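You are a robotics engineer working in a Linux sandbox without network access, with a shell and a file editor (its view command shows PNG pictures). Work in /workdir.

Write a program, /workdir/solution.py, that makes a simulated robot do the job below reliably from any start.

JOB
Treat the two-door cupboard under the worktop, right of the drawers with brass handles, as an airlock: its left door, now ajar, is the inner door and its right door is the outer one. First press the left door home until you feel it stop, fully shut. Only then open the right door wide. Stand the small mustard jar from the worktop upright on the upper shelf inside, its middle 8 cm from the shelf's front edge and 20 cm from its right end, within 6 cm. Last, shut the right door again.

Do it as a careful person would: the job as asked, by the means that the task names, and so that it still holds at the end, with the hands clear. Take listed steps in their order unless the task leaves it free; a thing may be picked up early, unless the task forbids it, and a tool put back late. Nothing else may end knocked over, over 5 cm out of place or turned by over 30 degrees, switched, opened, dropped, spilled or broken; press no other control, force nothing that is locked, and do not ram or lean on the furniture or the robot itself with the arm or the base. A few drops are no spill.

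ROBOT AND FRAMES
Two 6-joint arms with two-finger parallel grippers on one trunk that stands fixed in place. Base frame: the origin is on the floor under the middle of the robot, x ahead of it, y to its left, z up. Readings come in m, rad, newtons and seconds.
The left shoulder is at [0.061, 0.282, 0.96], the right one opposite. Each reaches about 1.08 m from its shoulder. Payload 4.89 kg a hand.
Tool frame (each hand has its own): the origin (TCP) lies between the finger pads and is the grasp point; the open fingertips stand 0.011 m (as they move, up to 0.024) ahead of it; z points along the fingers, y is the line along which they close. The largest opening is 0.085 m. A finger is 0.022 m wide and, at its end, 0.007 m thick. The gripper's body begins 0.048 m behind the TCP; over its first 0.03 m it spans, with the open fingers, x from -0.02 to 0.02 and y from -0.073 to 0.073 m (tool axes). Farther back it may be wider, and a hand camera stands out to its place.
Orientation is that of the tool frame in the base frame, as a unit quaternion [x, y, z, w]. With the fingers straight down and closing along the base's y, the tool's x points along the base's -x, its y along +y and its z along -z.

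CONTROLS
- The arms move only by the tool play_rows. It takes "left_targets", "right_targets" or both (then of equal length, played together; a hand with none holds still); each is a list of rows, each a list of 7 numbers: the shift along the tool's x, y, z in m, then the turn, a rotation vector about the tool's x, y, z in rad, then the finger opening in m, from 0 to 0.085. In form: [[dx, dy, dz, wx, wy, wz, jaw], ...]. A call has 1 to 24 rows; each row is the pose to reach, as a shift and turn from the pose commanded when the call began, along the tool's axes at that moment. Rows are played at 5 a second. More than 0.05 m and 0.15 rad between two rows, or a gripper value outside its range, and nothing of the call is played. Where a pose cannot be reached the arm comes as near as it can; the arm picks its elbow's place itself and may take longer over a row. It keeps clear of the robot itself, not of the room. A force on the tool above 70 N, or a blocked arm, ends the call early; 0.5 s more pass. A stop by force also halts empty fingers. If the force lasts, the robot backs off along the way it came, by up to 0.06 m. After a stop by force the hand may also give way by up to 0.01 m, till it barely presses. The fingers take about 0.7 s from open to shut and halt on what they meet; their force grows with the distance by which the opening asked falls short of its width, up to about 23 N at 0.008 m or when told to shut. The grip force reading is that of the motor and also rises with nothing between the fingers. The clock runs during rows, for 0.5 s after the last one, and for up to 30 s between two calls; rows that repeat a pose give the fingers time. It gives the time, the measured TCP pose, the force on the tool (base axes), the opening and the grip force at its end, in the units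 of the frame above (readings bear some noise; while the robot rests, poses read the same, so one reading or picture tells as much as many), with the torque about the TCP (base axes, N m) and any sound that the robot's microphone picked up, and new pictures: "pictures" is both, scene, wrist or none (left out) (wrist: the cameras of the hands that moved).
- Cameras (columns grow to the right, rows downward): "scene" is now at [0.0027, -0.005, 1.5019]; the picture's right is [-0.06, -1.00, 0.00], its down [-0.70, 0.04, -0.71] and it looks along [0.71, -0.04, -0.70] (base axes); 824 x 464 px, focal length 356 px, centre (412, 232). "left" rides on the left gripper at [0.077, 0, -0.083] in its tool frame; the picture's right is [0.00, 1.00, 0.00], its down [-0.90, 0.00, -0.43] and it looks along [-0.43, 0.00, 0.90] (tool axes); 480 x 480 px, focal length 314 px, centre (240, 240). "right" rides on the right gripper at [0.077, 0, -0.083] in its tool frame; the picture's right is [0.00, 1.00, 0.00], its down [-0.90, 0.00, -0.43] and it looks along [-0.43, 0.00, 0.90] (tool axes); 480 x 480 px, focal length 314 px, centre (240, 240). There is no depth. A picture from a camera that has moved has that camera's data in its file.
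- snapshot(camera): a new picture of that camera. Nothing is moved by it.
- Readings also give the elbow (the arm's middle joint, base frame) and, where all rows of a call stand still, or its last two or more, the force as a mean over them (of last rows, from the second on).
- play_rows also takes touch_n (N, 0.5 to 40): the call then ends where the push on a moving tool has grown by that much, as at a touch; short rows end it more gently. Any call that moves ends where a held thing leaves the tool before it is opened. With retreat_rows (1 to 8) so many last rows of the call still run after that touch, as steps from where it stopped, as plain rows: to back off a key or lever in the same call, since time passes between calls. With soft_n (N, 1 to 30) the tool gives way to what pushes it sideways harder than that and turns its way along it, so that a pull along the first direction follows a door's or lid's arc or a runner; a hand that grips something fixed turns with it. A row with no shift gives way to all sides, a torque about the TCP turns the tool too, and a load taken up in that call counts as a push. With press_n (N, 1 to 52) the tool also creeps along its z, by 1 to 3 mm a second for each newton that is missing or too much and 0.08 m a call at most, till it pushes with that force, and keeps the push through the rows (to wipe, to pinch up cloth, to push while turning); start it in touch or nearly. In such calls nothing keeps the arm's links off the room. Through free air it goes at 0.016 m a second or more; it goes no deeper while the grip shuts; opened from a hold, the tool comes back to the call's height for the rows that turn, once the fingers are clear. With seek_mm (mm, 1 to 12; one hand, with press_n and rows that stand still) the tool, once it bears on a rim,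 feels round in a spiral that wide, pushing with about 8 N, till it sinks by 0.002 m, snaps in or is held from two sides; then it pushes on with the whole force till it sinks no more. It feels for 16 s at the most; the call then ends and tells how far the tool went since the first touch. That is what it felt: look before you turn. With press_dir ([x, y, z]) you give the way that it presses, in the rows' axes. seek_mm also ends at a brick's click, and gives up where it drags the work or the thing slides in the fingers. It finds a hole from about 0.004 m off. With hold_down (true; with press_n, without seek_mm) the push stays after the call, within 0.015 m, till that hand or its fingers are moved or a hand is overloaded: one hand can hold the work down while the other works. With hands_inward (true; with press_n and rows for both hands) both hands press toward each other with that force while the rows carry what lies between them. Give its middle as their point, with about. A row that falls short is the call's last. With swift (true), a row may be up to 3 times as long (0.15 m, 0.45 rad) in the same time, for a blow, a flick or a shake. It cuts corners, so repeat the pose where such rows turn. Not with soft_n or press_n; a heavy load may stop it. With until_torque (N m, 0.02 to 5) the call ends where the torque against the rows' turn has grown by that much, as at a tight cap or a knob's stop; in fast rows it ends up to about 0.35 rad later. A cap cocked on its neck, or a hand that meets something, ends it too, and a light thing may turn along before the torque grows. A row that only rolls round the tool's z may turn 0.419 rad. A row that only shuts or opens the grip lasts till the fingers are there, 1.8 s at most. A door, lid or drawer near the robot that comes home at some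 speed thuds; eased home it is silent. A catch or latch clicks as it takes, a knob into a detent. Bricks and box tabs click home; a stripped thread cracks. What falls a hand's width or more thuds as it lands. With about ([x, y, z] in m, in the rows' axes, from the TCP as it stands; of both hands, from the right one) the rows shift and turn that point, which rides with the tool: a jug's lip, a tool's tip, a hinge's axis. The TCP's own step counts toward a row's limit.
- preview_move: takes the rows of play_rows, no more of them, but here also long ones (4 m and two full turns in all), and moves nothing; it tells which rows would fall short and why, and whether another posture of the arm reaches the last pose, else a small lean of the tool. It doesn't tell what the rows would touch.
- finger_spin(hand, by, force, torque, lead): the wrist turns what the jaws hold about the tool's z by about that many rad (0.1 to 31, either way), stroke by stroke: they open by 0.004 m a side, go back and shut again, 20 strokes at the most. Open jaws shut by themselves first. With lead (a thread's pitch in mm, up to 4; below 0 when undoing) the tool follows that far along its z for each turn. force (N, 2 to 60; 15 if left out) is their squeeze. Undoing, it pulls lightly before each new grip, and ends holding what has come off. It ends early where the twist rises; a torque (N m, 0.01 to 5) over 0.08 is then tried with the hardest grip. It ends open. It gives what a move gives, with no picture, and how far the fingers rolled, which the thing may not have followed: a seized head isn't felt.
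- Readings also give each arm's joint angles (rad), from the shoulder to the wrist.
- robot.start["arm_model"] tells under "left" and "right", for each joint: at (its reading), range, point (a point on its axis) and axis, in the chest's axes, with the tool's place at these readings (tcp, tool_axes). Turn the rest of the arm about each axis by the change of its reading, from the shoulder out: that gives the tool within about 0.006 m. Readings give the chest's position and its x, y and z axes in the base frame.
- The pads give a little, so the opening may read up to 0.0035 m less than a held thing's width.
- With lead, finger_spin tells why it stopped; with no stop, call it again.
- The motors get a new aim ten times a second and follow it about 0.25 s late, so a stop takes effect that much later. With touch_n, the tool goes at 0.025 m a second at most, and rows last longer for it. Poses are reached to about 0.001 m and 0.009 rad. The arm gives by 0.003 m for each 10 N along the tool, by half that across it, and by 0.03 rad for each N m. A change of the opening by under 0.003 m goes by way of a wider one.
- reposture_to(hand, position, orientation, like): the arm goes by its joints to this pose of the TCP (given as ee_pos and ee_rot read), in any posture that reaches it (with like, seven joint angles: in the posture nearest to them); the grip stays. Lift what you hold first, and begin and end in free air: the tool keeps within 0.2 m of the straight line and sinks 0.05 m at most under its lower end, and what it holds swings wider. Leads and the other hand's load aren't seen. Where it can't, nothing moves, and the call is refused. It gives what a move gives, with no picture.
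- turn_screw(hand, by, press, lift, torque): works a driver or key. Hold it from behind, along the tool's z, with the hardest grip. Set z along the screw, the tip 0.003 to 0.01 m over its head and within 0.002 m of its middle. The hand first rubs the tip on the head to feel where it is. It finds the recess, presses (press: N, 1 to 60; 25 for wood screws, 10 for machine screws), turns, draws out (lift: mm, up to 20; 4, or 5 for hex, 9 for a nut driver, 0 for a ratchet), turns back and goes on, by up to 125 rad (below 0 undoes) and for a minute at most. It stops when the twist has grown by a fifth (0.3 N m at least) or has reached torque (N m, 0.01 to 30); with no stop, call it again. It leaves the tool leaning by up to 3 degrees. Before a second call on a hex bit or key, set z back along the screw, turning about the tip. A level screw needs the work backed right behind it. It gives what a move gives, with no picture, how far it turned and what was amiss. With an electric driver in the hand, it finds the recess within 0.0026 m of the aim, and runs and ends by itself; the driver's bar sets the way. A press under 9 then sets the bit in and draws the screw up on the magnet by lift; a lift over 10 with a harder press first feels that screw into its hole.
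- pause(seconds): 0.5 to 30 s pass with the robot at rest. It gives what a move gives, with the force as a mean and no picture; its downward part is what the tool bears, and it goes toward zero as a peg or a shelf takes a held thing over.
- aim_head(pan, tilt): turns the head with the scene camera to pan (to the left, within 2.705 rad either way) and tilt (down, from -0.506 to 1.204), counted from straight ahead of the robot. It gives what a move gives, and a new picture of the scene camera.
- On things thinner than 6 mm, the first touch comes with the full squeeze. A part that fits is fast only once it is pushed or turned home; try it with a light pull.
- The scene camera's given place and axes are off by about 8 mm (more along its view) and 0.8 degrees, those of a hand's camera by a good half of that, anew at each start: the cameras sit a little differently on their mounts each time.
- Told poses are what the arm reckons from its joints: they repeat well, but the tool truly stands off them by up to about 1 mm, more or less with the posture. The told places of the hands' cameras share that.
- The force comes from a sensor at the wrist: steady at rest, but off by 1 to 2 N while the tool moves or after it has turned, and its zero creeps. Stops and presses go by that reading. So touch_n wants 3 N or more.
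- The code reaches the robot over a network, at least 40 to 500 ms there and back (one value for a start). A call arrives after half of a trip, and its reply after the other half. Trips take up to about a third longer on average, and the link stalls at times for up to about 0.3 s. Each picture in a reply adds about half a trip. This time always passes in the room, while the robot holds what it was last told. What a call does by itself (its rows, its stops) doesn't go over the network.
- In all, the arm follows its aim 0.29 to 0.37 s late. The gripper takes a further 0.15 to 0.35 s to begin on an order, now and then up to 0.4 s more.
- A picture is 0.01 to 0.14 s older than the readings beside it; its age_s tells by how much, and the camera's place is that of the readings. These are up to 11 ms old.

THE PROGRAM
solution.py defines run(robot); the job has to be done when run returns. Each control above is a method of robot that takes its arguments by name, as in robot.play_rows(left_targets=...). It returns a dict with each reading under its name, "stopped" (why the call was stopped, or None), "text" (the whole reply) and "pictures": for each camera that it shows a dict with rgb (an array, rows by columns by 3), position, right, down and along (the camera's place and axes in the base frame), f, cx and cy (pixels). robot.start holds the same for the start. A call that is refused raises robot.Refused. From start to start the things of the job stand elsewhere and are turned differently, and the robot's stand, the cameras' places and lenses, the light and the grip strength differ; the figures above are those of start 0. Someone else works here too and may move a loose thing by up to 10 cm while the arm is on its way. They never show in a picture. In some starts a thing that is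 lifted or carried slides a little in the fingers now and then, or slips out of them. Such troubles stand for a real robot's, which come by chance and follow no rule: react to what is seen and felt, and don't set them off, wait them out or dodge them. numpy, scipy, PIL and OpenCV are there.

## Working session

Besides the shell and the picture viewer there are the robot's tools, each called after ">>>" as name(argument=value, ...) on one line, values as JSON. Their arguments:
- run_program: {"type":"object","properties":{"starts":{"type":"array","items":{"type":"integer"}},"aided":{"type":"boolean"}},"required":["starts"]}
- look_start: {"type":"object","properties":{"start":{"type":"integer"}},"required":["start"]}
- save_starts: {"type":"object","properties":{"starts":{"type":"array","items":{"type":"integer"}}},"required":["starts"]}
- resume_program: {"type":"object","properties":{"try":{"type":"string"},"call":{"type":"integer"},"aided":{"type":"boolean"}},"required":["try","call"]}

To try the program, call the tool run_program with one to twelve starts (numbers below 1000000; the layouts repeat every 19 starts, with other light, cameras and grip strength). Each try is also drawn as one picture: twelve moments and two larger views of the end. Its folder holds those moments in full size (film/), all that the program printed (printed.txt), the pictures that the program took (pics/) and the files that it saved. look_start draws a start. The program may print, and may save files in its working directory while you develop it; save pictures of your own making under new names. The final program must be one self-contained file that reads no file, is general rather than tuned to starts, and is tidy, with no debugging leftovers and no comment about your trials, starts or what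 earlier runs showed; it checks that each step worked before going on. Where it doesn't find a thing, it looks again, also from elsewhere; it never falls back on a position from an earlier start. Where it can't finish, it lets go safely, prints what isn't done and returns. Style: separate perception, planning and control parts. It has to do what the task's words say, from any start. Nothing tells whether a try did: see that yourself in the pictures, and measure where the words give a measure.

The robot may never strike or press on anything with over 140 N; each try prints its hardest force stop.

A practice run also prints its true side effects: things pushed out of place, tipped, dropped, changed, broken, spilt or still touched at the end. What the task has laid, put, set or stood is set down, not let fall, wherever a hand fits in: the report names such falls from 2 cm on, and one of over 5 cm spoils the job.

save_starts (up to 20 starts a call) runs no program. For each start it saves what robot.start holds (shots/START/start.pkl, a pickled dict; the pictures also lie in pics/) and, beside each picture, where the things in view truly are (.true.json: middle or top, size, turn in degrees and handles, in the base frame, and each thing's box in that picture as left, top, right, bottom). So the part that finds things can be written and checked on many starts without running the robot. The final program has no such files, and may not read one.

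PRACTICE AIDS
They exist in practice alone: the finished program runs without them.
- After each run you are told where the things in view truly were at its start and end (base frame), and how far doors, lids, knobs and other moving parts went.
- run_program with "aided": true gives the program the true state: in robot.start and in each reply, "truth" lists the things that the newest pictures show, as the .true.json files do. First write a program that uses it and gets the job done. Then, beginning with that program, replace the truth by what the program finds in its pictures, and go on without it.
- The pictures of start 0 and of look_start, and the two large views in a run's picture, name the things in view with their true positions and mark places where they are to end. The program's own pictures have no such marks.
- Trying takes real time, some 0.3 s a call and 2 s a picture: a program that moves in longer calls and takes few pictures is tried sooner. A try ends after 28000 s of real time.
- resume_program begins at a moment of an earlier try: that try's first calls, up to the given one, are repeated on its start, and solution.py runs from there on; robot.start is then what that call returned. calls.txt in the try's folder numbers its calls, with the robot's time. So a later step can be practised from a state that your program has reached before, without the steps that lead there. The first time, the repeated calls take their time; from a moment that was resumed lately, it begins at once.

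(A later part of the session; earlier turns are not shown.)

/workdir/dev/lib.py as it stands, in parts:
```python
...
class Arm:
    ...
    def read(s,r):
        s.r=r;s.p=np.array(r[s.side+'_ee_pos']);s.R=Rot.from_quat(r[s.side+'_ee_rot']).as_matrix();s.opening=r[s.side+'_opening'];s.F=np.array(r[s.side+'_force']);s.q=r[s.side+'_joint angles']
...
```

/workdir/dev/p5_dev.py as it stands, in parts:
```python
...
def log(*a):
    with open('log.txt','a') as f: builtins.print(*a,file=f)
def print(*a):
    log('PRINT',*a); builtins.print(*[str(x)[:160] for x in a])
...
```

View /workdir/runs/007_start19/film.png

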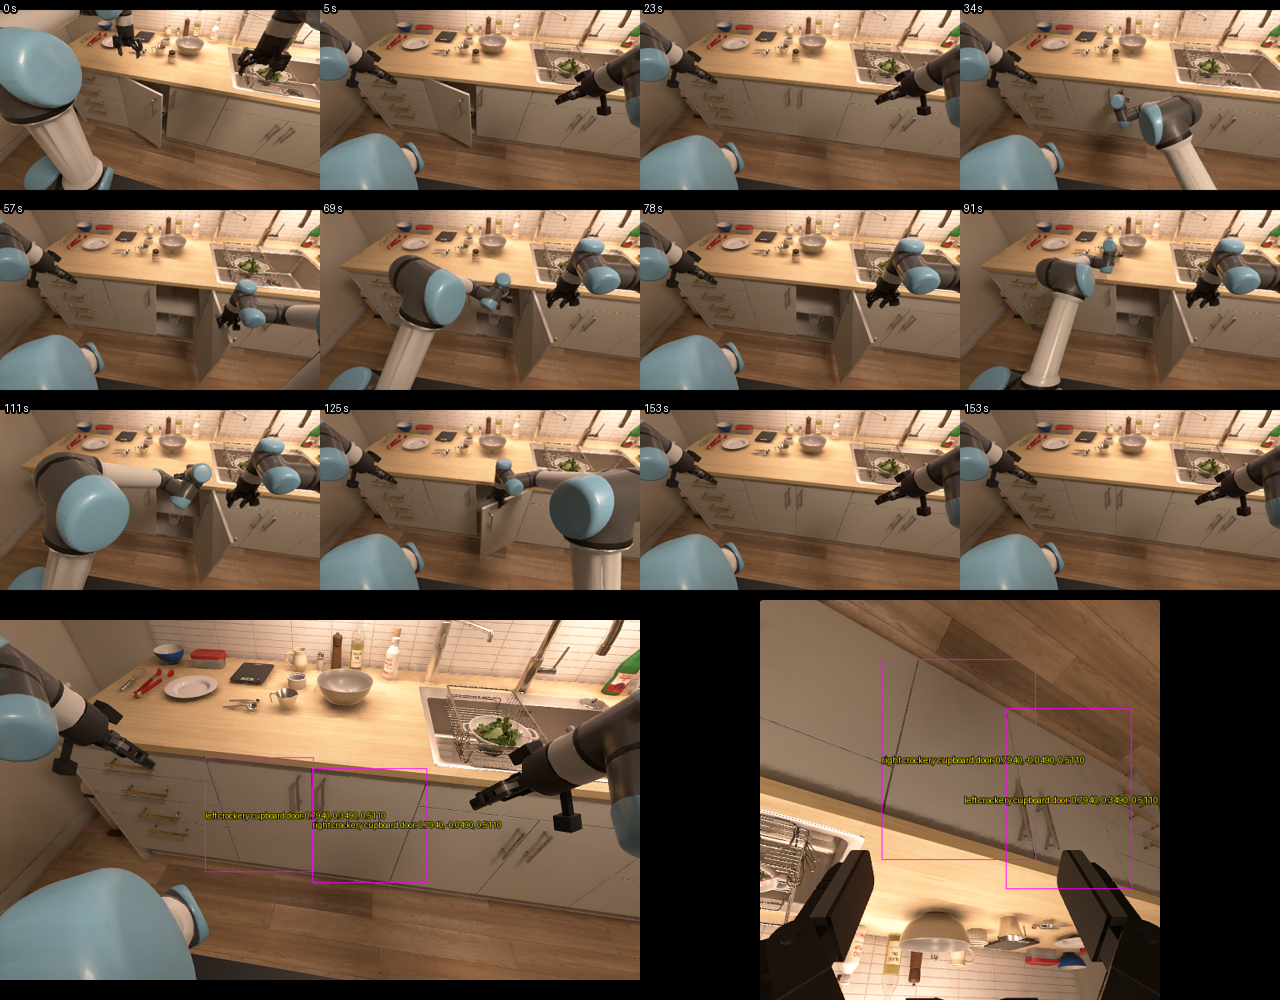

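```bash
cd /workdir/dev && cat > rep.py <<'EOF'
import sys,re,glob,json,cv2,numpy as np
def stand(i):
    for t in json.load(open(f'/workdir/shots/{i%19}/pics/000_scene.true.json'))['things']:
        if t['name'].startswith('right crock'): return t['pivot'][0],t['pivot'][1]+0.3985
def vec(s): return np.array([float(x) for x in re.findall(r'-?\d+\.?\d*(?:e-?\d+)?',s)])
runs=sorted(sum([glob.glob(f'/workdir/runs/{a}_start*') for a in sys.argv[1:]],[]),key=lambda r:(r.split('/')[-1][:3],int(r.split('start')[-1])))
tiles=[]
for r in runs:
    n=int(r.split('start')[-1]);X,Y=stand(n);goal=np.array([X+0.117,Y-0.3985+0.219]);o=''
    try:
        L=open(r+'/log.txt').read().split('\n')
        rows=[(vec(re.search(r'\[.*?\]',l).group()),float(re.search(r' o (\S+)',l).group(1)),l) for l in L if l.startswith('   l ')]
        held=[x for x in rows if 0.04<x[1]<0.07]
        last=held[-1];cup=[l for l in L if l.startswith('STEP shut_right')]
        o+='set %s z%.0f o %.1f-%.1f '%((1000*(last[0][:2]+[0.003,0]-goal)).round(),1000*(last[0][2]-0.568),1000*min(h[1] for h in held),1000*max(h[1] for h in held))
        c=vec(re.sub('np.float64','',[l for l in L if l.startswith('STEP shelve')][0]))
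        o+='cup %.0f %.0f yaw %.1f shelf %.0f %.0f '%(1000*(c[0]-X),1000*(c[1]-Y),c[2],1000*c[5],1000*c[6])
        for k in ('pads','cupboard','doors','shelf'): o+='%s %.2f '%(k[0],min(float(l.split()[-1]) for l in L if l.startswith('    # '+k+' ')))
        J=[vec(re.sub(r'np.float\d+','',l)) for l in L if l.startswith('    # jar')]
        o+='jar '+' '.join('%.2f/%.2f'%tuple(j[3:5]) for j in J[:3]+J[-1:])+' d%.0f,%.0f'%(1000*np.linalg.norm(J[0][:2]-J[1][:2]),1000*np.linalg.norm(J[2][:2]-J[1][:2]))+' seen %s'%(1000*(J[-1][:2]-goal)).round()
        o+=' setbacks %d'%sum('PRINT Trying' in l for l in L)
    except Exception as e: o+=' ERR %r'%e
    print(n,n%19,o)
    fs=[f for f in sorted(glob.glob(r+'/pics/*_left.json')) if json.load(open(f))['position'][2]<0.7]
    if fs:
        im=cv2.resize(cv2.imread(fs[-1][:-5]+'.png'),(240,240),interpolation=cv2.INTER_AREA);cv2.putText(im,str(n),(4,18),0,0.6,(0,255,0),2);tiles.append(im)
while len(tiles)%6: tiles.append(np.zeros((240,240,3),np.uint8))
cv2.imwrite('/workdir/dev/sheet.png',np.vstack([np.hstack(tiles[i:i+6]) for i in range(0,len(tiles),6)]))
EOF
python rep.py 007
```

```text
19 0 set [-9. -1.] z0 o 59.6-59.6 cup -0 0 yaw 0.0 shelf 30 518 p 0.58 c 0.41 d 0.53 s 0.53 jar 0.50/0.65 0.56/0.50 0.41/0.45 0.47/0.31 d20,5 seen [9. 3.] setbacks 0
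27 8 set [-22.  -1.] z2 o 59.7-59.7 cup -2 -0 yaw -0.8 shelf 39 518 p 0.50 c 0.46 d 0.54 s 0.50 jar 0.49/0.72 0.62/0.51 0.60/0.53 0.47/0.45 d4,6 seen [-11.   0.] setbacks 0
34 15 set [-4.  1.] z-0 o 59.6-59.6 cup 2 2 yaw -0.1 shelf 30 519 p 0.63 c 0.44 d 0.58 s 0.53 jar 0.62/0.62 0.67/0.60 0.59/0.64 0.52/0.30 d11,3 seen [13.  4.] setbacks 0
```

>>> run_program(starts=[20,21,22,23,24,25,26,28,29,30,31,32])

```text
start 20: the program ran to its end; ended at 148 s after 66 calls; force stops 0; side effects: none; picture: runs/008_start20/film.png
truly, at the start (base frame, m): left crockery cupboard door middle [0.625, 0.408, 0.511], turned to 20.0 degrees (shut 0.0, open 108.0); right crockery cupboard door middle [0.694, 0.001, 0.511], turned to 0.0 degrees (shut 0.0, open 108.0); mustard jar middle [0.794, 0.264, 0.943], turned -113.0 degrees; lid middle [0.794, 0.264, 0.983], turned -113.0 degrees; wire hook hanger middle [0.798, -0.299, 0.945], turned -90.0 degrees; big measuring spoon middle [0.965, 0.552, 0.909], turned -90.0 degrees; steel measuring cup middle [1.01, 0.376, 0.932], turned -90.0 degrees; radish sprout middle [0.831, -0.36, 0.967], turned -68.0 degrees; cress sprig middle [0.839, -0.382, 0.966], turned 171.0 degrees; lettuce leaf middle [0.832, -0.401, 0.967], turned 70.0 degrees; pak choi leaf middle [0.793, -0.439, 0.957], turned 76.0 degrees
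truly, at the end (base frame, m): left crockery cupboard door middle [0.694, 0.399, 0.511], turned to -0.0 degrees (shut 0.0, open 108.0); right crockery cupboard door middle [0.694, 0.001, 0.511], turned to -0.0 degrees (shut 0.0, open 108.0); wire hook hanger middle [0.798, -0.299, 0.945], turned -90.0 degrees; pak choi leaf middle [0.793, -0.439, 0.957], turned 76.0 degrees; cress leaf middle [0.802, -0.402, 0.953], turned -53.0 degrees; radish sprout middle [0.831, -0.36, 0.967], turned -68.0 degrees; pak choi leaf middle [0.803, -0.46, 0.965], turned -164.0 degrees; lettuce leaf middle [0.832, -0.401, 0.967], turned 70.0 degrees; cress sprig middle [0.839, -0.382, 0.966], turned 171.0 degrees; cress sprig middle [0.824, -0.449, 0.982], turned 50.0 degrees; cress sprig middle [0.831, -0.429, 0.96], turned -90.0 degrees
truly, parts that move: left crockery cupboard door turns from 0 (shut) to 108 (open) degrees: 20 at the start, -0 to 20 on the way, -0 at the end; right crockery cupboard door turns from 0 (shut) to 108 (open) degrees: 0 at the start, 0 to 97.3 on the way, -0 at the end
Done: the jar stands on the upper shelf and both doors are shut.

start 21: the program ran to its end; ended at 159 s after 66 calls; force stops 0; side effects: none; picture: runs/008_start21/film.png
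truly, at the start (base frame, m): left crockery cupboard door middle [0.675, 0.358, 0.511], turned to 20.0 degrees (shut 0.0, open 108.0); right crockery cupboard door middle [0.744, -0.049, 0.511], turned to 0.0 degrees (shut 0.0, open 108.0); mustard jar middle [0.847, 0.17, 0.943], turned 80.0 degrees; lid middle [0.847, 0.17, 0.983], turned 80.0 degrees; wire hook hanger middle [0.848, -0.35, 0.945], turned -90.0 degrees
truly, at the end (base frame, m): left crockery cupboard door middle [0.744, 0.349, 0.511], turned to -0.0 degrees (shut 0.0, open 108.0); right crockery cupboard door middle [0.744, -0.049, 0.511], turned to -0.0 degrees (shut 0.0, open 108.0)
truly, parts that move: left crockery cupboard door turns from 0 (shut) to 108 (open) degrees: 20 at the start, -0 to 20 on the way, -0 at the end; right crockery cupboard door turns from 0 (shut) to 108 (open) degrees: 0 at the start, 0 to 98.2 on the way, -0 at the end
Done: the jar stands on the upper shelf and both doors are shut.

start 22: the program ran to its end; ended at 158 s after 66 calls; force stops 0; side effects: none; picture: runs/008_start22/film.png
truly, at the start (base frame, m): left crockery cupboard door middle [0.725, 0.358, 0.511], turned to 20.0 degrees (shut 0.0, open 108.0); right crockery cupboard door middle [0.794, -0.049, 0.511], turned to 0.0 degrees (shut 0.0, open 108.0); mustard jar middle [0.894, 0.121, 0.943], turned -126.0 degrees; lid middle [0.894, 0.121, 0.983], turned -126.0 degrees
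truly, at the end (base frame, m): left crockery cupboard door middle [0.794, 0.349, 0.511], turned to -0.0 degrees (shut 0.0, open 108.0); right crockery cupboard door middle [0.794, -0.049, 0.511], turned to -0.0 degrees (shut 0.0, open 108.0)
truly, parts that move: left crockery cupboard door turns from 0 (shut) to 108 (open) degrees: 20 at the start, -0 to 20 on the way, -0 at the end; right crockery cupboard door turns from 0 (shut) to 108 (open) degrees: 0 at the start, 0 to 98.2 on the way, -0 at the end
Done: the jar stands on the upper shelf and both doors are shut.

start 23: the program ran to its end; ended at 165 s after 66 calls; force stops 0; side effects: none; picture: runs/008_start23/film.png
truly, at the start (base frame, m): left crockery cupboard door middle [0.625, 0.408, 0.511], turned to 20.0 degrees (shut 0.0, open 108.0); right crockery cupboard door middle [0.694, 0.001, 0.511], turned to 0.0 degrees (shut 0.0, open 108.0); mustard jar middle [0.899, 0.159, 0.943], turned 33.0 degrees
truly, at the end (base frame, m): left crockery cupboard door middle [0.694, 0.399, 0.511], turned to -0.0 degrees (shut 0.0, open 108.0); right crockery cupboard door middle [0.694, 0.001, 0.511], turned to -0.0 degrees (shut 0.0, open 108.0); wire hook hanger middle [0.798, -0.3, 0.945], turned -90.0 degrees; pak choi leaf middle [0.793, -0.439, 0.957], turned 76.0 degrees; cress leaf middle [0.802, -0.402, 0.953], turned -53.0 degrees; radish sprout middle [0.831, -0.36, 0.967], turned -68.0 degrees; pak choi leaf middle [0.803, -0.461, 0.965], turned -164.0 degrees; lettuce leaf middle [0.832, -0.401, 0.967], turned 70.0 degrees; cress sprig middle [0.839, -0.382, 0.966], turned 171.0 degrees; cress sprig middle [0.823, -0.45, 0.982], turned 50.0 degrees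; cress sprig middle [0.831, -0.429, 0.96], turned -90.0 degrees
truly, parts that move: left crockery cupboard door turns from 0 (shut) to 108 (open) degrees: 20 at the start, -0 to 20 on the way, -0 at the end; right crockery cupboard door turns from 0 (shut) to 108 (open) degrees: 0 at the start, 0 to 97.8 on the way, -0 at the end
Done: the jar stands on the upper shelf and both doors are shut.

start 24: the program ran to its end; ended at 156 s after 68 calls; force stops 0; side effects: none; picture: runs/008_start24/film.png
truly, at the start (base frame, m): left crockery cupboard door middle [0.625, 0.358, 0.511], turned to 20.0 degrees (shut 0.0, open 108.0); right crockery cupboard door middle [0.694, -0.049, 0.511], turned to 0.0 degrees (shut 0.0, open 108.0); mustard jar middle [0.869, 0.208, 0.943], turned -139.0 degrees; wire hook hanger middle [0.798, -0.35, 0.945], turned -90.0 degrees; radish sprout middle [0.831, -0.41, 0.967], turned -68.0 degrees; cress sprig middle [0.839, -0.432, 0.966], turned 171.0 degrees; lettuce leaf middle [0.832, -0.451, 0.967], turned 70.0 degrees; pak choi leaf middle [0.793, -0.489, 0.957], turned 76.0 degrees; lid middle [0.869, 0.208, 0.983], turned -139.0 degrees; cress sprig middle [0.852, -0.462, 0.986], turned -74.0 degrees; cress sprig middle [0.823, -0.5, 0.982], turned 50.0 degrees; pak choi leaf middle [0.803, -0.511, 0.965], turned -164.0 degrees; lettuce leaf middle [0.825, -0.485, 0.937], turned 33.0 degrees; lettuce leaf middle [0.845, -0.491, 0.961], turned -108.0 degrees; cress sprig middle [0.857, -0.489, 0.986], turned -7.0 degrees; cress sprig middle [0.873, -0.491, 0.994], turned 77.0 degrees
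truly, at the end (base frame, m): left crockery cupboard door middle [0.694, 0.349, 0.511], turned to -0.0 degrees (shut 0.0, open 108.0); right crockery cupboard door middle [0.694, -0.049, 0.511], turned to -0.0 degrees (shut 0.0, open 108.0); wire hook hanger middle [0.798, -0.35, 0.945], turned -90.0 degrees; pak choi leaf middle [0.793, -0.489, 0.957], turned 76.0 degrees
truly, parts that move: left crockery cupboard door turns from 0 (shut) to 108 (open) degrees: 20 at the start, -0 to 20 on the way, -0 at the end; right crockery cupboard door turns from 0 (shut) to 108 (open) degrees: 0 at the start, 0 to 98.3 on the way, -0 at the end; kitchen scale tare button slides from 0 (shut) to 2 (open) mm: -0 at the start, -0 to -0 on the way, -0 at the end
Done: the jar stands on the upper shelf and both doors are shut.

start 25: the program ran to its end; ended at 153 s after 66 calls; force stops 0; side effects: none; picture: runs/008_start25/film.png
truly, at the start (base frame, m): left crockery cupboard door middle [0.625, 0.358, 0.511], turned to 20.0 degrees (shut 0.0, open 108.0); right crockery cupboard door middle [0.694, -0.049, 0.511], turned to 0.0 degrees (shut 0.0, open 108.0); mustard jar middle [0.79, 0.137, 0.943], turned 153.0 degrees; lid middle [0.79, 0.137, 0.983], turned 153.0 degrees; wire hook hanger middle [0.798, -0.35, 0.945], turned -90.0 degrees; radish sprout middle [0.831, -0.41, 0.967], turned -68.0 degrees; cress sprig middle [0.839, -0.432, 0.966], turned 171.0 degrees; cress leaf middle [0.802, -0.452, 0.953], turned -53.0 degrees
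truly, at the end (base frame, m): left crockery cupboard door middle [0.694, 0.349, 0.511], turned to -0.0 degrees (shut 0.0, open 108.0); right crockery cupboard door middle [0.694, -0.049, 0.511], turned to -0.0 degrees (shut 0.0, open 108.0); wire hook hanger middle [0.798, -0.35, 0.945], turned -90.0 degrees; pak choi leaf middle [0.793, -0.489, 0.957], turned 76.0 degrees
truly, parts that move: left crockery cupboard door turns from 0 (shut) to 108 (open) degrees: 20 at the start, -0 to 20 on the way, -0 at the end; right crockery cupboard door turns from 0 (shut) to 108 (open) degrees: 0 at the start, 0 to 97.4 on the way, -0 at the end
Done: the jar stands on the upper shelf and both doors are shut.

start 26: the program ran to its end; ended at 175 s after 66 calls; force stops 0; side effects: none; picture: runs/008_start26/film.png
truly, at the start (base frame, m): left crockery cupboard door middle [0.725, 0.358, 0.511], turned to 20.0 degrees (shut 0.0, open 108.0); right crockery cupboard door middle [0.794, -0.049, 0.511], turned to 0.0 degrees (shut 0.0, open 108.0); mustard jar middle [0.989, 0.262, 0.943], turned -22.0 degrees; lid middle [0.989, 0.262, 0.983], turned -22.0 degrees
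truly, at the end (base frame, m): left crockery cupboard door middle [0.794, 0.349, 0.511], turned to -0.0 degrees (shut 0.0, open 108.0); right crockery cupboard door middle [0.794, -0.049, 0.511], turned to -0.0 degrees (shut 0.0, open 108.0)
truly, parts that move: left crockery cupboard door turns from 0 (shut) to 108 (open) degrees: 20 at the start, -0 to 20 on the way, -0 at the end; right crockery cupboard door turns from 0 (shut) to 108 (open) degrees: 0 at the start, 0 to 97.8 on the way, -0 at the end; kitchen scale tare button slides from 0 (shut) to 2 (open) mm: -0 at the start, -0 to -0 on the way, -0 at the end
Done: the jar stands on the upper shelf and both doors are shut.

start 28: the program ran to its end; ended at 176 s after 66 calls; force stops 0; side effects: none; picture: runs/008_start28/film.png
truly, at the start (base frame, m): left crockery cupboard door middle [0.675, 0.358, 0.511], turned to 20.0 degrees (shut 0.0, open 108.0); right crockery cupboard door middle [0.744, -0.049, 0.511], turned to 0.0 degrees (shut 0.0, open 108.0); mustard jar middle [0.88, 0.251, 0.943], turned 155.0 degrees; lid middle [0.88, 0.251, 0.983], turned 155.0 degrees; wire hook hanger middle [0.848, -0.35, 0.945], turned -90.0 degrees; radish sprout middle [0.881, -0.41, 0.967], turned -68.0 degrees; cress leaf middle [0.852, -0.452, 0.953], turned -53.0 degrees; pak choi leaf middle [0.843, -0.489, 0.957], turned 76.0 degrees; cress sprig middle [0.889, -0.432, 0.966], turned 171.0 degrees; lettuce leaf middle [0.882, -0.451, 0.967], turned 70.0 degrees; radish sprout middle [0.854, -0.496, 0.972], turned -169.0 degrees; cress leaf middle [0.91, -0.409, 0.953], turned -4.0 degrees; cress sprig middle [0.873, -0.5, 0.982], turned 50.0 degrees; cress sprig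 middle [0.902, -0.462, 0.986], turned -74.0 degrees; cress sprig middle [0.881, -0.479, 0.96], turned -90.0 degrees; pak choi leaf middle [0.853, -0.511, 0.965], turned -164.0 degrees
truly, at the end (base frame, m): left crockery cupboard door middle [0.744, 0.349, 0.511], turned to -0.0 degrees (shut 0.0, open 108.0); right crockery cupboard door middle [0.744, -0.049, 0.511], turned to -0.0 degrees (shut 0.0, open 108.0)
truly, parts that move: left crockery cupboard door turns from 0 (shut) to 108 (open) degrees: 20 at the start, -0 to 20 on the way, -0 at the end; right crockery cupboard door turns from 0 (shut) to 108 (open) degrees: 0 at the start, 0 to 97.2 on the way, -0 at the end; kitchen scale tare button slides from 0 (shut) to 2 (open) mm: -0 at the start, -0 to -0 on the way, -0 at the end
Done: the jar stands on the upper shelf and both doors are shut.

start 29: the program ran to its end; ended at 152 s after 66 calls; force stops 0; side effects: none; picture: runs/008_start29/film.png
truly, at the start (base frame, m): left crockery cupboard door middle [0.625, 0.408, 0.511], turned to 20.0 degrees (shut 0.0, open 108.0); right crockery cupboard door middle [0.694, 0.001, 0.511], turned to 0.0 degrees (shut 0.0, open 108.0); mustard jar middle [0.778, 0.255, 0.943], turned 45.0 degrees; lid middle [0.778, 0.255, 0.983], turned 45.0 degrees; wire hook hanger middle [0.798, -0.3, 0.945], turned -90.0 degrees; radish sprout middle [0.831, -0.36, 0.967], turned -68.0 degrees; cress sprig middle [0.839, -0.382, 0.966], turned 171.0 degrees; pak choi leaf middle [0.793, -0.439, 0.957], turned 76.0 degrees; lettuce leaf middle [0.832, -0.401, 0.967], turned 70.0 degrees; cress sprig middle [0.852, -0.412, 0.986], turned -74.0 degrees; cress sprig middle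 [0.823, -0.45, 0.982], turned 50.0 degrees; pak choi leaf middle [0.803, -0.461, 0.965], turned -164.0 degrees; lettuce leaf middle [0.825, -0.435, 0.937], turned 33.0 degrees; cress leaf middle [0.825, -0.469, 0.98], turned -160.0 degrees; cress sprig middle [0.857, -0.439, 0.986], turned -7.0 degrees; lettuce leaf middle [0.845, -0.441, 0.961], turned -108.0 degrees
truly, at the end (base frame, m): left crockery cupboard door middle [0.694, 0.399, 0.511], turned to -0.0 degrees (shut 0.0, open 108.0); right crockery cupboard door middle [0.694, 0.001, 0.511], turned to -0.0 degrees (shut 0.0, open 108.0); wire hook hanger middle [0.798, -0.3, 0.945], turned -90.0 degrees; pak choi leaf middle [0.793, -0.439, 0.957], turned 76.0 degrees; cress leaf middle [0.802, -0.402, 0.953], turned -53.0 degrees; radish sprout middle [0.831, -0.36, 0.967], turned -68.0 degrees; pak choi leaf middle [0.803, -0.461, 0.965], turned -164.0 degrees; cress sprig middle [0.812, -0.423, 0.949], turned -80.0 degrees; lettuce leaf middle [0.832, -0.401, 0.967], turned 70.0 degrees; cress leaf middle [0.826, -0.389, 0.943], turned -116.0 degrees; cress sprig middle [0.839, -0.382, 0.966], turned 171.0 degrees; cress sprig middle [0.823, -0.45, 0.982], turned 50.0 degrees; cress sprig middle [0.831, -0.429, 0.96], turned -90.0 degrees
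truly, parts that move: left crockery cupboard door turns from 0 (shut) to 108 (open) degrees: 20 at the start, -0 to 20 on the way, -0 at the end; right crockery cupboard door turns from 0 (shut) to 108 (open) degrees: 0 at the start, 0 to 98 on the way, -0 at the end
Done: the jar stands on the upper shelf and both doors are shut.

start 30: the program ran to its end; ended at 156 s after 66 calls; force stops 0; side effects: none; picture: runs/008_start30/film.png
truly, at the start (base frame, m): left crockery cupboard door middle [0.625, 0.408, 0.511], turned to 20.0 degrees (shut 0.0, open 108.0); right crockery cupboard door middle [0.694, 0.001, 0.511], turned to 0.0 degrees (shut 0.0, open 108.0); mustard jar middle [0.903, 0.107, 0.943], turned 66.0 degrees; wire hook hanger middle [0.798, -0.299, 0.945], turned -90.0 degrees
truly, at the end (base frame, m): left crockery cupboard door middle [0.694, 0.399, 0.511], turned to -0.0 degrees (shut 0.0, open 108.0); right crockery cupboard door middle [0.694, 0.001, 0.511], turned to -0.0 degrees (shut 0.0, open 108.0); wire hook hanger middle [0.798, -0.299, 0.945], turned -90.0 degrees; pak choi leaf middle [0.793, -0.439, 0.957], turned 76.0 degrees; cress leaf middle [0.802, -0.402, 0.953], turned -53.0 degrees; radish sprout middle [0.831, -0.36, 0.967], turned -68.0 degrees; pak choi leaf middle [0.803, -0.46, 0.965], turned -164.0 degrees; cress sprig middle [0.813, -0.423, 0.949], turned -80.0 degrees; lettuce leaf middle [0.832, -0.401, 0.967], turned 70.0 degrees; cress sprig middle [0.839, -0.382, 0.966], turned 171.0 degrees; cress sprig middle [0.824, -0.449, 0.982], turned 50.0 degrees; cress sprig middle [0.831, -0.429, 0.96], turned -90.0 degrees
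truly, parts that move: left crockery cupboard door turns from 0 (shut) to 108 (open) degrees: 20 at the start, -0 to 20 on the way, -0 at the end; right crockery cupboard door turns from 0 (shut) to 108 (open) degrees: 0 at the start, 0 to 97.1 on the way, -0 at the end
Done: the jar stands on the upper shelf and both doors are shut.

start 31: the program ran to its end; ended at 164 s after 66 calls; force stops 0; side effects: none; picture: runs/008_start31/film.png
truly, at the start (base frame, m): left crockery cupboard door middle [0.675, 0.358, 0.511], turned to 20.0 degrees (shut 0.0, open 108.0); right crockery cupboard door middle [0.744, -0.049, 0.511], turned to 0.0 degrees (shut 0.0, open 108.0); mustard jar middle [0.841, 0.122, 0.943], turned -138.0 degrees; lid middle [0.841, 0.122, 0.983], turned -138.0 degrees
truly, at the end (base frame, m): left crockery cupboard door middle [0.744, 0.349, 0.511], turned to -0.0 degrees (shut 0.0, open 108.0); right crockery cupboard door middle [0.744, -0.049, 0.511], turned to -0.0 degrees (shut 0.0, open 108.0)
truly, parts that move: left crockery cupboard door turns from 0 (shut) to 108 (open) degrees: 20 at the start, -0 to 20 on the way, -0 at the end; right crockery cupboard door turns from 0 (shut) to 108 (open) degrees: 0 at the start, 0 to 98.1 on the way, -0 at the end
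Done: the jar stands on the upper shelf and both doors are shut.

start 32: the program ran to its end; ended at 154 s after 66 calls; force stops 0; side effects: none; picture: runs/008_start32/film.png
truly, at the start (base frame, m): left crockery cupboard door middle [0.725, 0.358, 0.511], turned to 20.0 degrees (shut 0.0, open 108.0); right crockery cupboard door middle [0.794, -0.049, 0.511], turned to 0.0 degrees (shut 0.0, open 108.0); mustard jar middle [0.922, 0.247, 0.943], turned -72.0 degrees; lid middle [0.922, 0.247, 0.983], turned -72.0 degrees
truly, at the end (base frame, m): left crockery cupboard door middle [0.794, 0.349, 0.511], turned to -0.0 degrees (shut 0.0, open 108.0); right crockery cupboard door middle [0.794, -0.049, 0.511], turned to -0.0 degrees (shut 0.0, open 108.0)
truly, parts that move: left crockery cupboard door turns from 0 (shut) to 108 (open) degrees: 20 at the start, -0 to 20 on the way, -0 at the end; right crockery cupboard door turns from 0 (shut) to 108 (open) degrees: 0 at the start, 0 to 97.9 on the way, -0 at the end
Done: the jar stands on the upper shelf and both doors are shut.
```

```bash
cd /workdir/dev && python rep.py 007 008; grep -A14 'STEP shelve' ../runs/008_start24/log.txt | cut -c1-150
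```

```text
19 0 set [-9. -1.] z0 o 59.6-59.6 cup -0 0 yaw 0.0 shelf 30 518 p 0.58 c 0.41 d 0.53 s 0.53 jar 0.50/0.65 0.56/0.50 0.41/0.45 0.47/0.31 d20,5 seen [9. 3.] setbacks 0
27 8 set [-22.  -1.] z2 o 59.7-59.7 cup -2 -0 yaw -0.8 shelf 39 518 p 0.50 c 0.46 d 0.54 s 0.50 jar 0.49/0.72 0.62/0.51 0.60/0.53 0.47/0.45 d4,6 seen [-11.   0.] setbacks 0
34 15 set [-4.  1.] z-0 o 59.6-59.6 cup 2 2 yaw -0.1 shelf 30 519 p 0.63 c 0.44 d 0.58 s 0.53 jar 0.62/0.62 0.67/0.60 0.59/0.64 0.52/0.30 d11,3 seen [13.  4.] setbacks 0
20 1 set [-6.  1.] z-0 o 59.2-59.2 cup -1 2 yaw -0.3 shelf 34 517 p 0.61 c 0.46 d 0.58 s 0.61 jar 0.59/0.67 0.63/0.55 0.43/0.43 0.51/0.35 d12,3 seen [14.  5.] setbacks 0
21 2 set [-7.  0.] z1 o 58.0-58.8 cup -0 -1 yaw -0.1 shelf 29 518 p 0.39 c 0.45 d 0.57 s 0.54 jar 0.62/0.70 0.62/0.53 0.48/0.50 0.46/0.33 d23,6 seen [5. 3.] setbacks 0
22 3 set [-6. -1.] z-1 o 59.2-59.2 cup 0 1 yaw 0.2 shelf 28 518 p 0.51 c 0.42 d 0.55 s 0.54 jar 0.37/0.62 0.63/0.51 0.60/0.29 0.50/0.32 d22,9 seen [13.  2.] setbacks 0
23 4 set [-11.  -1.] z1 o 59.5-59.5 cup -0 1 yaw -0.0 shelf 27 519 p 0.57 c 0.47 d 0.57 s 0.60 jar 0.35/0.44 0.55/0.40 0.58/0.38 0.34/0.28 d8,12 seen [-10.  -3.] setbacks 0
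24 5 set [-6. -2.] z1 o 58.4-58.4 cup 1 -1 yaw 0.0 shelf 31 519 p 0.62 c 0.41 d 0.55 s 0.55 jar 0.62/0.76 0.56/0.57 0.58/0.57 0.50/0.31 d36,0 seen [13.  2.] setbacks 0
25 6 set [-6. -1.] z0 o 59.7-59.7 cup -1 1 yaw -0.3 shelf 34 519 p 0.50 c 0.46 d 0.57 s 0.52 jar 0.56/0.64 0.62/0.54 0.62/0.52 0.50/0.36 d6,1 seen [4. 2.] setbacks 0
26 7 set [-8. -0.] z-0 o 58.7-58.7 cup -0 1 yaw -0.1 shelf 31 520 p 0.48 c 0.43 d 0.57 s 0.60 jar 0.36/0.66 0.62/0.62 0.61/0.67 0.39/0.38 d27,1 seen [-11.   1.] setbacks 0
28 9 set [-4.  1.] z1 o 58.8-59.2 cup -1 2 yaw -0.4 shelf 36 519 p 0.40 c 0.44 d 0.57 s 0.51 jar 0.51/0.67 0.66/0.66 0.68/0.61 0.47/0.35 d13,2 seen [14.  5.] setbacks 0
29 10 set [-7. -1.] z-0 o 57.6-57.6 cup -0 -1 yaw -0.0 shelf 29 519 p 0.60 c 0.45 d 0.57 s 0.57 jar 0.62/0.75 0.66/0.64 0.40/0.49 0.52/0.28 d18,13 seen [8. 2.] setbacks 0
30 11 set [-6.  0.] z0 o 59.3-59.3 cup -0 1 yaw -0.3 shelf 33 519 p 0.60 c 0.47 d 0.56 s 0.58 jar 0.38/0.35 0.62/0.24 0.62/0.43 0.51/0.44 d23,2 seen [-1.  3.] setbacks 0
31 12 set [-3. -0.] z6 o 57.6-58.0 cup -0 0 yaw -0.0 shelf 33 519 p 0.44 c 0.42 d 0.56 s 0.51 jar 0.63/0.61 0.57/0.64 0.67/0.46 0.55/0.28 d23,3 seen [20.  5.] setbacks 0
32 13 set [-10.  -0.] z4 o 57.6-58.1 cup -0 1 yaw -0.0 shelf 28 517 p 0.69 c 0.41 d 0.53 s 0.51 jar 0.59/0.75 0.61/0.59 0.33/0.53 0.45/0.28 d29,19 seen [8. 1.] setbacks 0
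STEP shelve_jar Cupboard(x=np.float64(0.6856559901422226), y=np.float64(0.14849107328062927), yaw=np.float64(0.022773451479179085), left_angle=0.0, ri
    # plan ('reach the shelf', (0.0, 10), np.float64(0.041))
   l 79.0 [0.4396 0.4799 1.1185] F [0.9, 1.0, 0.6] o 0.0852 g 0.1  
    # jar (array([0.901 , 0.2233, 0.9442]), np.float32(0.62), np.float32(0.76))
    # plan ('look at the jar', (0.1, 0.17, 68), np.float64(0.21))
   l 83.9 [0.801  0.2233 1.0691] F [0.9, 1.1, 2.0] o 0.0852 g 0.1  
    # jar (array([0.8679, 0.2082, 0.9442]), np.float32(0.56), np.float32(0.57))
    # plan ('look at the jar', (0.1, 0.17, 68), np.float64(0.21))
   l 85.2 [0.7678 0.2084 1.0707] F [1.8, 0.8, 2.6] o 0.0852 g 0.1  
    # jar (array([0.8681, 0.2084, 0.9442]), np.float32(0.58), np.float32(0.57))
    # plan ('grasp the jar', (0,), np.float64(0.063))
   l 87.2 [0.796  0.2083 1.0052] F [0.0, -0.8, 1.0] o 0.0852 g 0.0  
    # jar (array([0.8698, 0.208 , 0.9442]), np.float32(0.56), np.float32(0.66))
   l 91.8 [0.8656 0.2095 0.9486] F [-0.3, -0.3, -0.2] o 0.0852 g 0.0  
   l 94.0 [0.8656 0.2092 0.9489] F [0.5, -0.3, 2.6] o 0.0584 g 20.6  
```

View /workdir/dev/sheet.png

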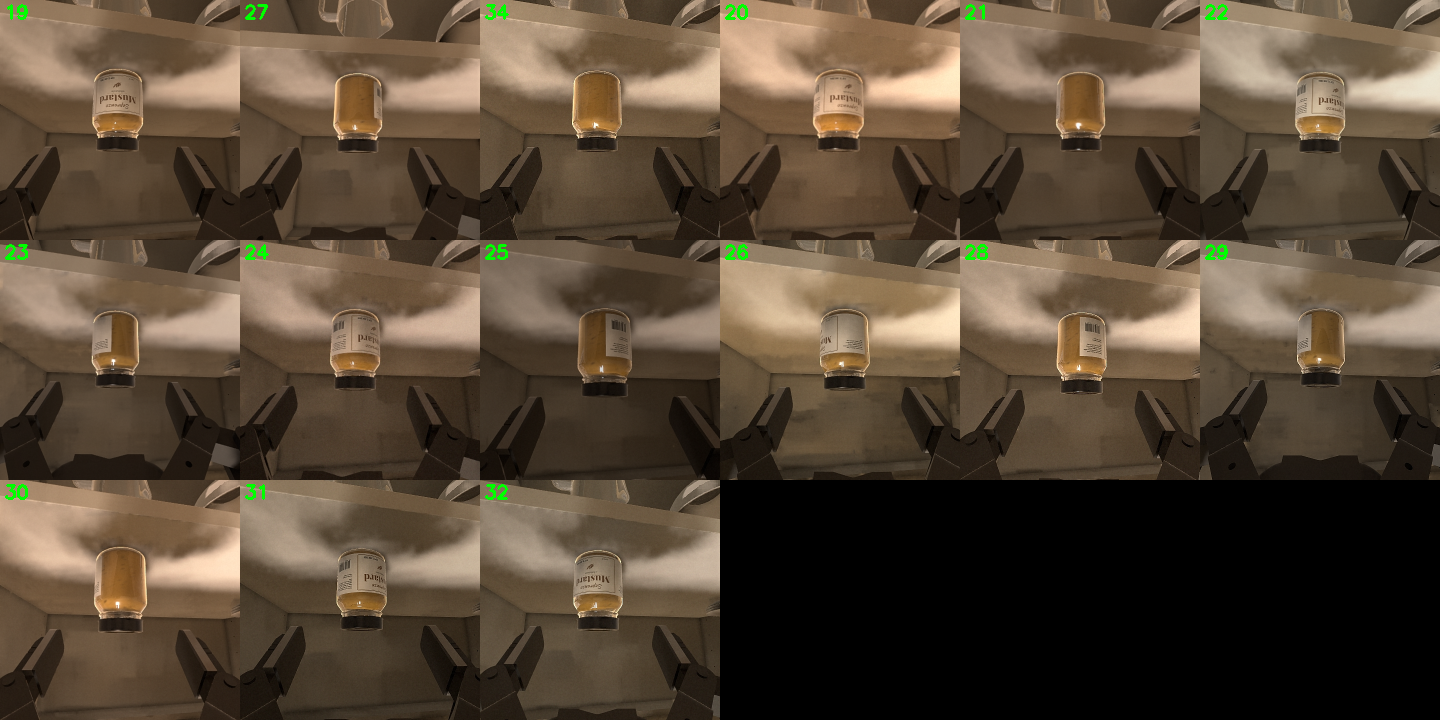

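```bash
cd /workdir/dev && cat > m.py <<'EOF'
import sys,glob,cv2,numpy as np
T=[]
for a in sys.argv[1:]:
    r,ids=a.split(':')
    fs=sorted(glob.glob(f'/workdir/runs/{r}/pics/*.png'))
    for i in ids.split(','):
        f=[x for x in fs if x.split('/')[-1].startswith('%03d'%int(i))][-1];im=cv2.imread(f)
        im=cv2.resize(im,(int(im.shape[1]*400/im.shape[0]),400),interpolation=cv2.INTER_AREA)
        if 'scene' not in f: im=im[::-1,::-1].copy()
        cv2.putText(im,r.split('start')[-1]+':'+i,(4,18),0,0.6,(0,255,0),2);T.append(im)
rows=[[]]
for t in T:
    if sum(x.shape[1] for x in rows[-1])+t.shape[1]>1600: rows.append([])
    rows[-1].append(t)
cv2.imwrite('m.png',np.vstack([np.pad(np.hstack(r),((0,0),(0,1600-sum(x.shape[1] for x in r)),(0,0))) for r in rows]))
EOF
ls ../runs/008_start30/pics/*.png | sed 's#.*/##' | tr '\n' ' '; grep '# jar' ../runs/008_start30/log.txt ../runs/008_start32/log.txt
```

```text
000_left.png 000_right.png 000_scene.png 003_scene.png 004_scene.png 005_left.png 006_right.png 015_right.png 037_left.png 039_left.png 043_scene.png 044_scene.png 045_left.png 047_left.png 050_left.png 062_left.png 082_scene.png 083_scene.png 084_left.png 085_right.png ../runs/008_start30/log.txt:    # jar (array([0.8895, 0.1192, 0.9442]), np.float32(0.38), np.float32(0.35))
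../runs/008_start30/log.txt:    # jar (array([0.9089, 0.1071, 0.9442]), np.float32(0.62), np.float32(0.24))
../runs/008_start30/log.txt:    # jar (array([0.907 , 0.1067, 0.9442]), np.float32(0.62), np.float32(0.43))
../runs/008_start30/log.txt:    # jar (array([0.801 , 0.0235, 0.5633]), np.float32(0.51), np.float32(0.44))
../runs/008_start32/log.txt:    # jar (array([0.9426, 0.2638, 0.9442]), np.float32(0.59), np.float32(0.75))
../runs/008_start32/log.txt:    # jar (array([0.9191, 0.2463, 0.9442]), np.float32(0.61), np.float32(0.59))
../runs/008_start32/log.txt:    # jar (array([0.9001, 0.2498, 0.9442]), np.float32(0.33), np.float32(0.53))
../runs/008_start32/log.txt:    # jar (array([ 0.9097, -0.0285,  0.5616]), np.float32(0.45), np.float32(0.28))
```

```bash
cd /workdir/dev && python m.py 008_start30:44,47,50 008_start32:47,50 008_start23:47,50
```

```text
Traceback (most recent call last):
  File "/workdir/dev/m.py", line 7, in <module>
    f=[x for x in fs if x.split('/')[-1].startswith('%03d'%int(i))][-1];im=cv2.imread(f)
      ~~~~~~~~~~~~~~~~~~~~~~~~~~~~~~~~~~~~~~~~~~~~~~~~~~~~~~~~~~~~~^^^^
IndexError: list index out of range
```

View /workdir/dev/m.png

```text
The path /workdir/dev/m.png does not exist. Please provide a valid path.
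```

```bash
cd /workdir/dev && sed -i "s/f=\[x for x in fs if x.split('\/')\[-1\].startswith('%03d'%int(i))\]\[-1\]/f=fs[int(i)]/" m.py && python m.py 008_start30:11,13,14 008_start32:13,14 008_start23:13,14
```

```text
(no output)
```

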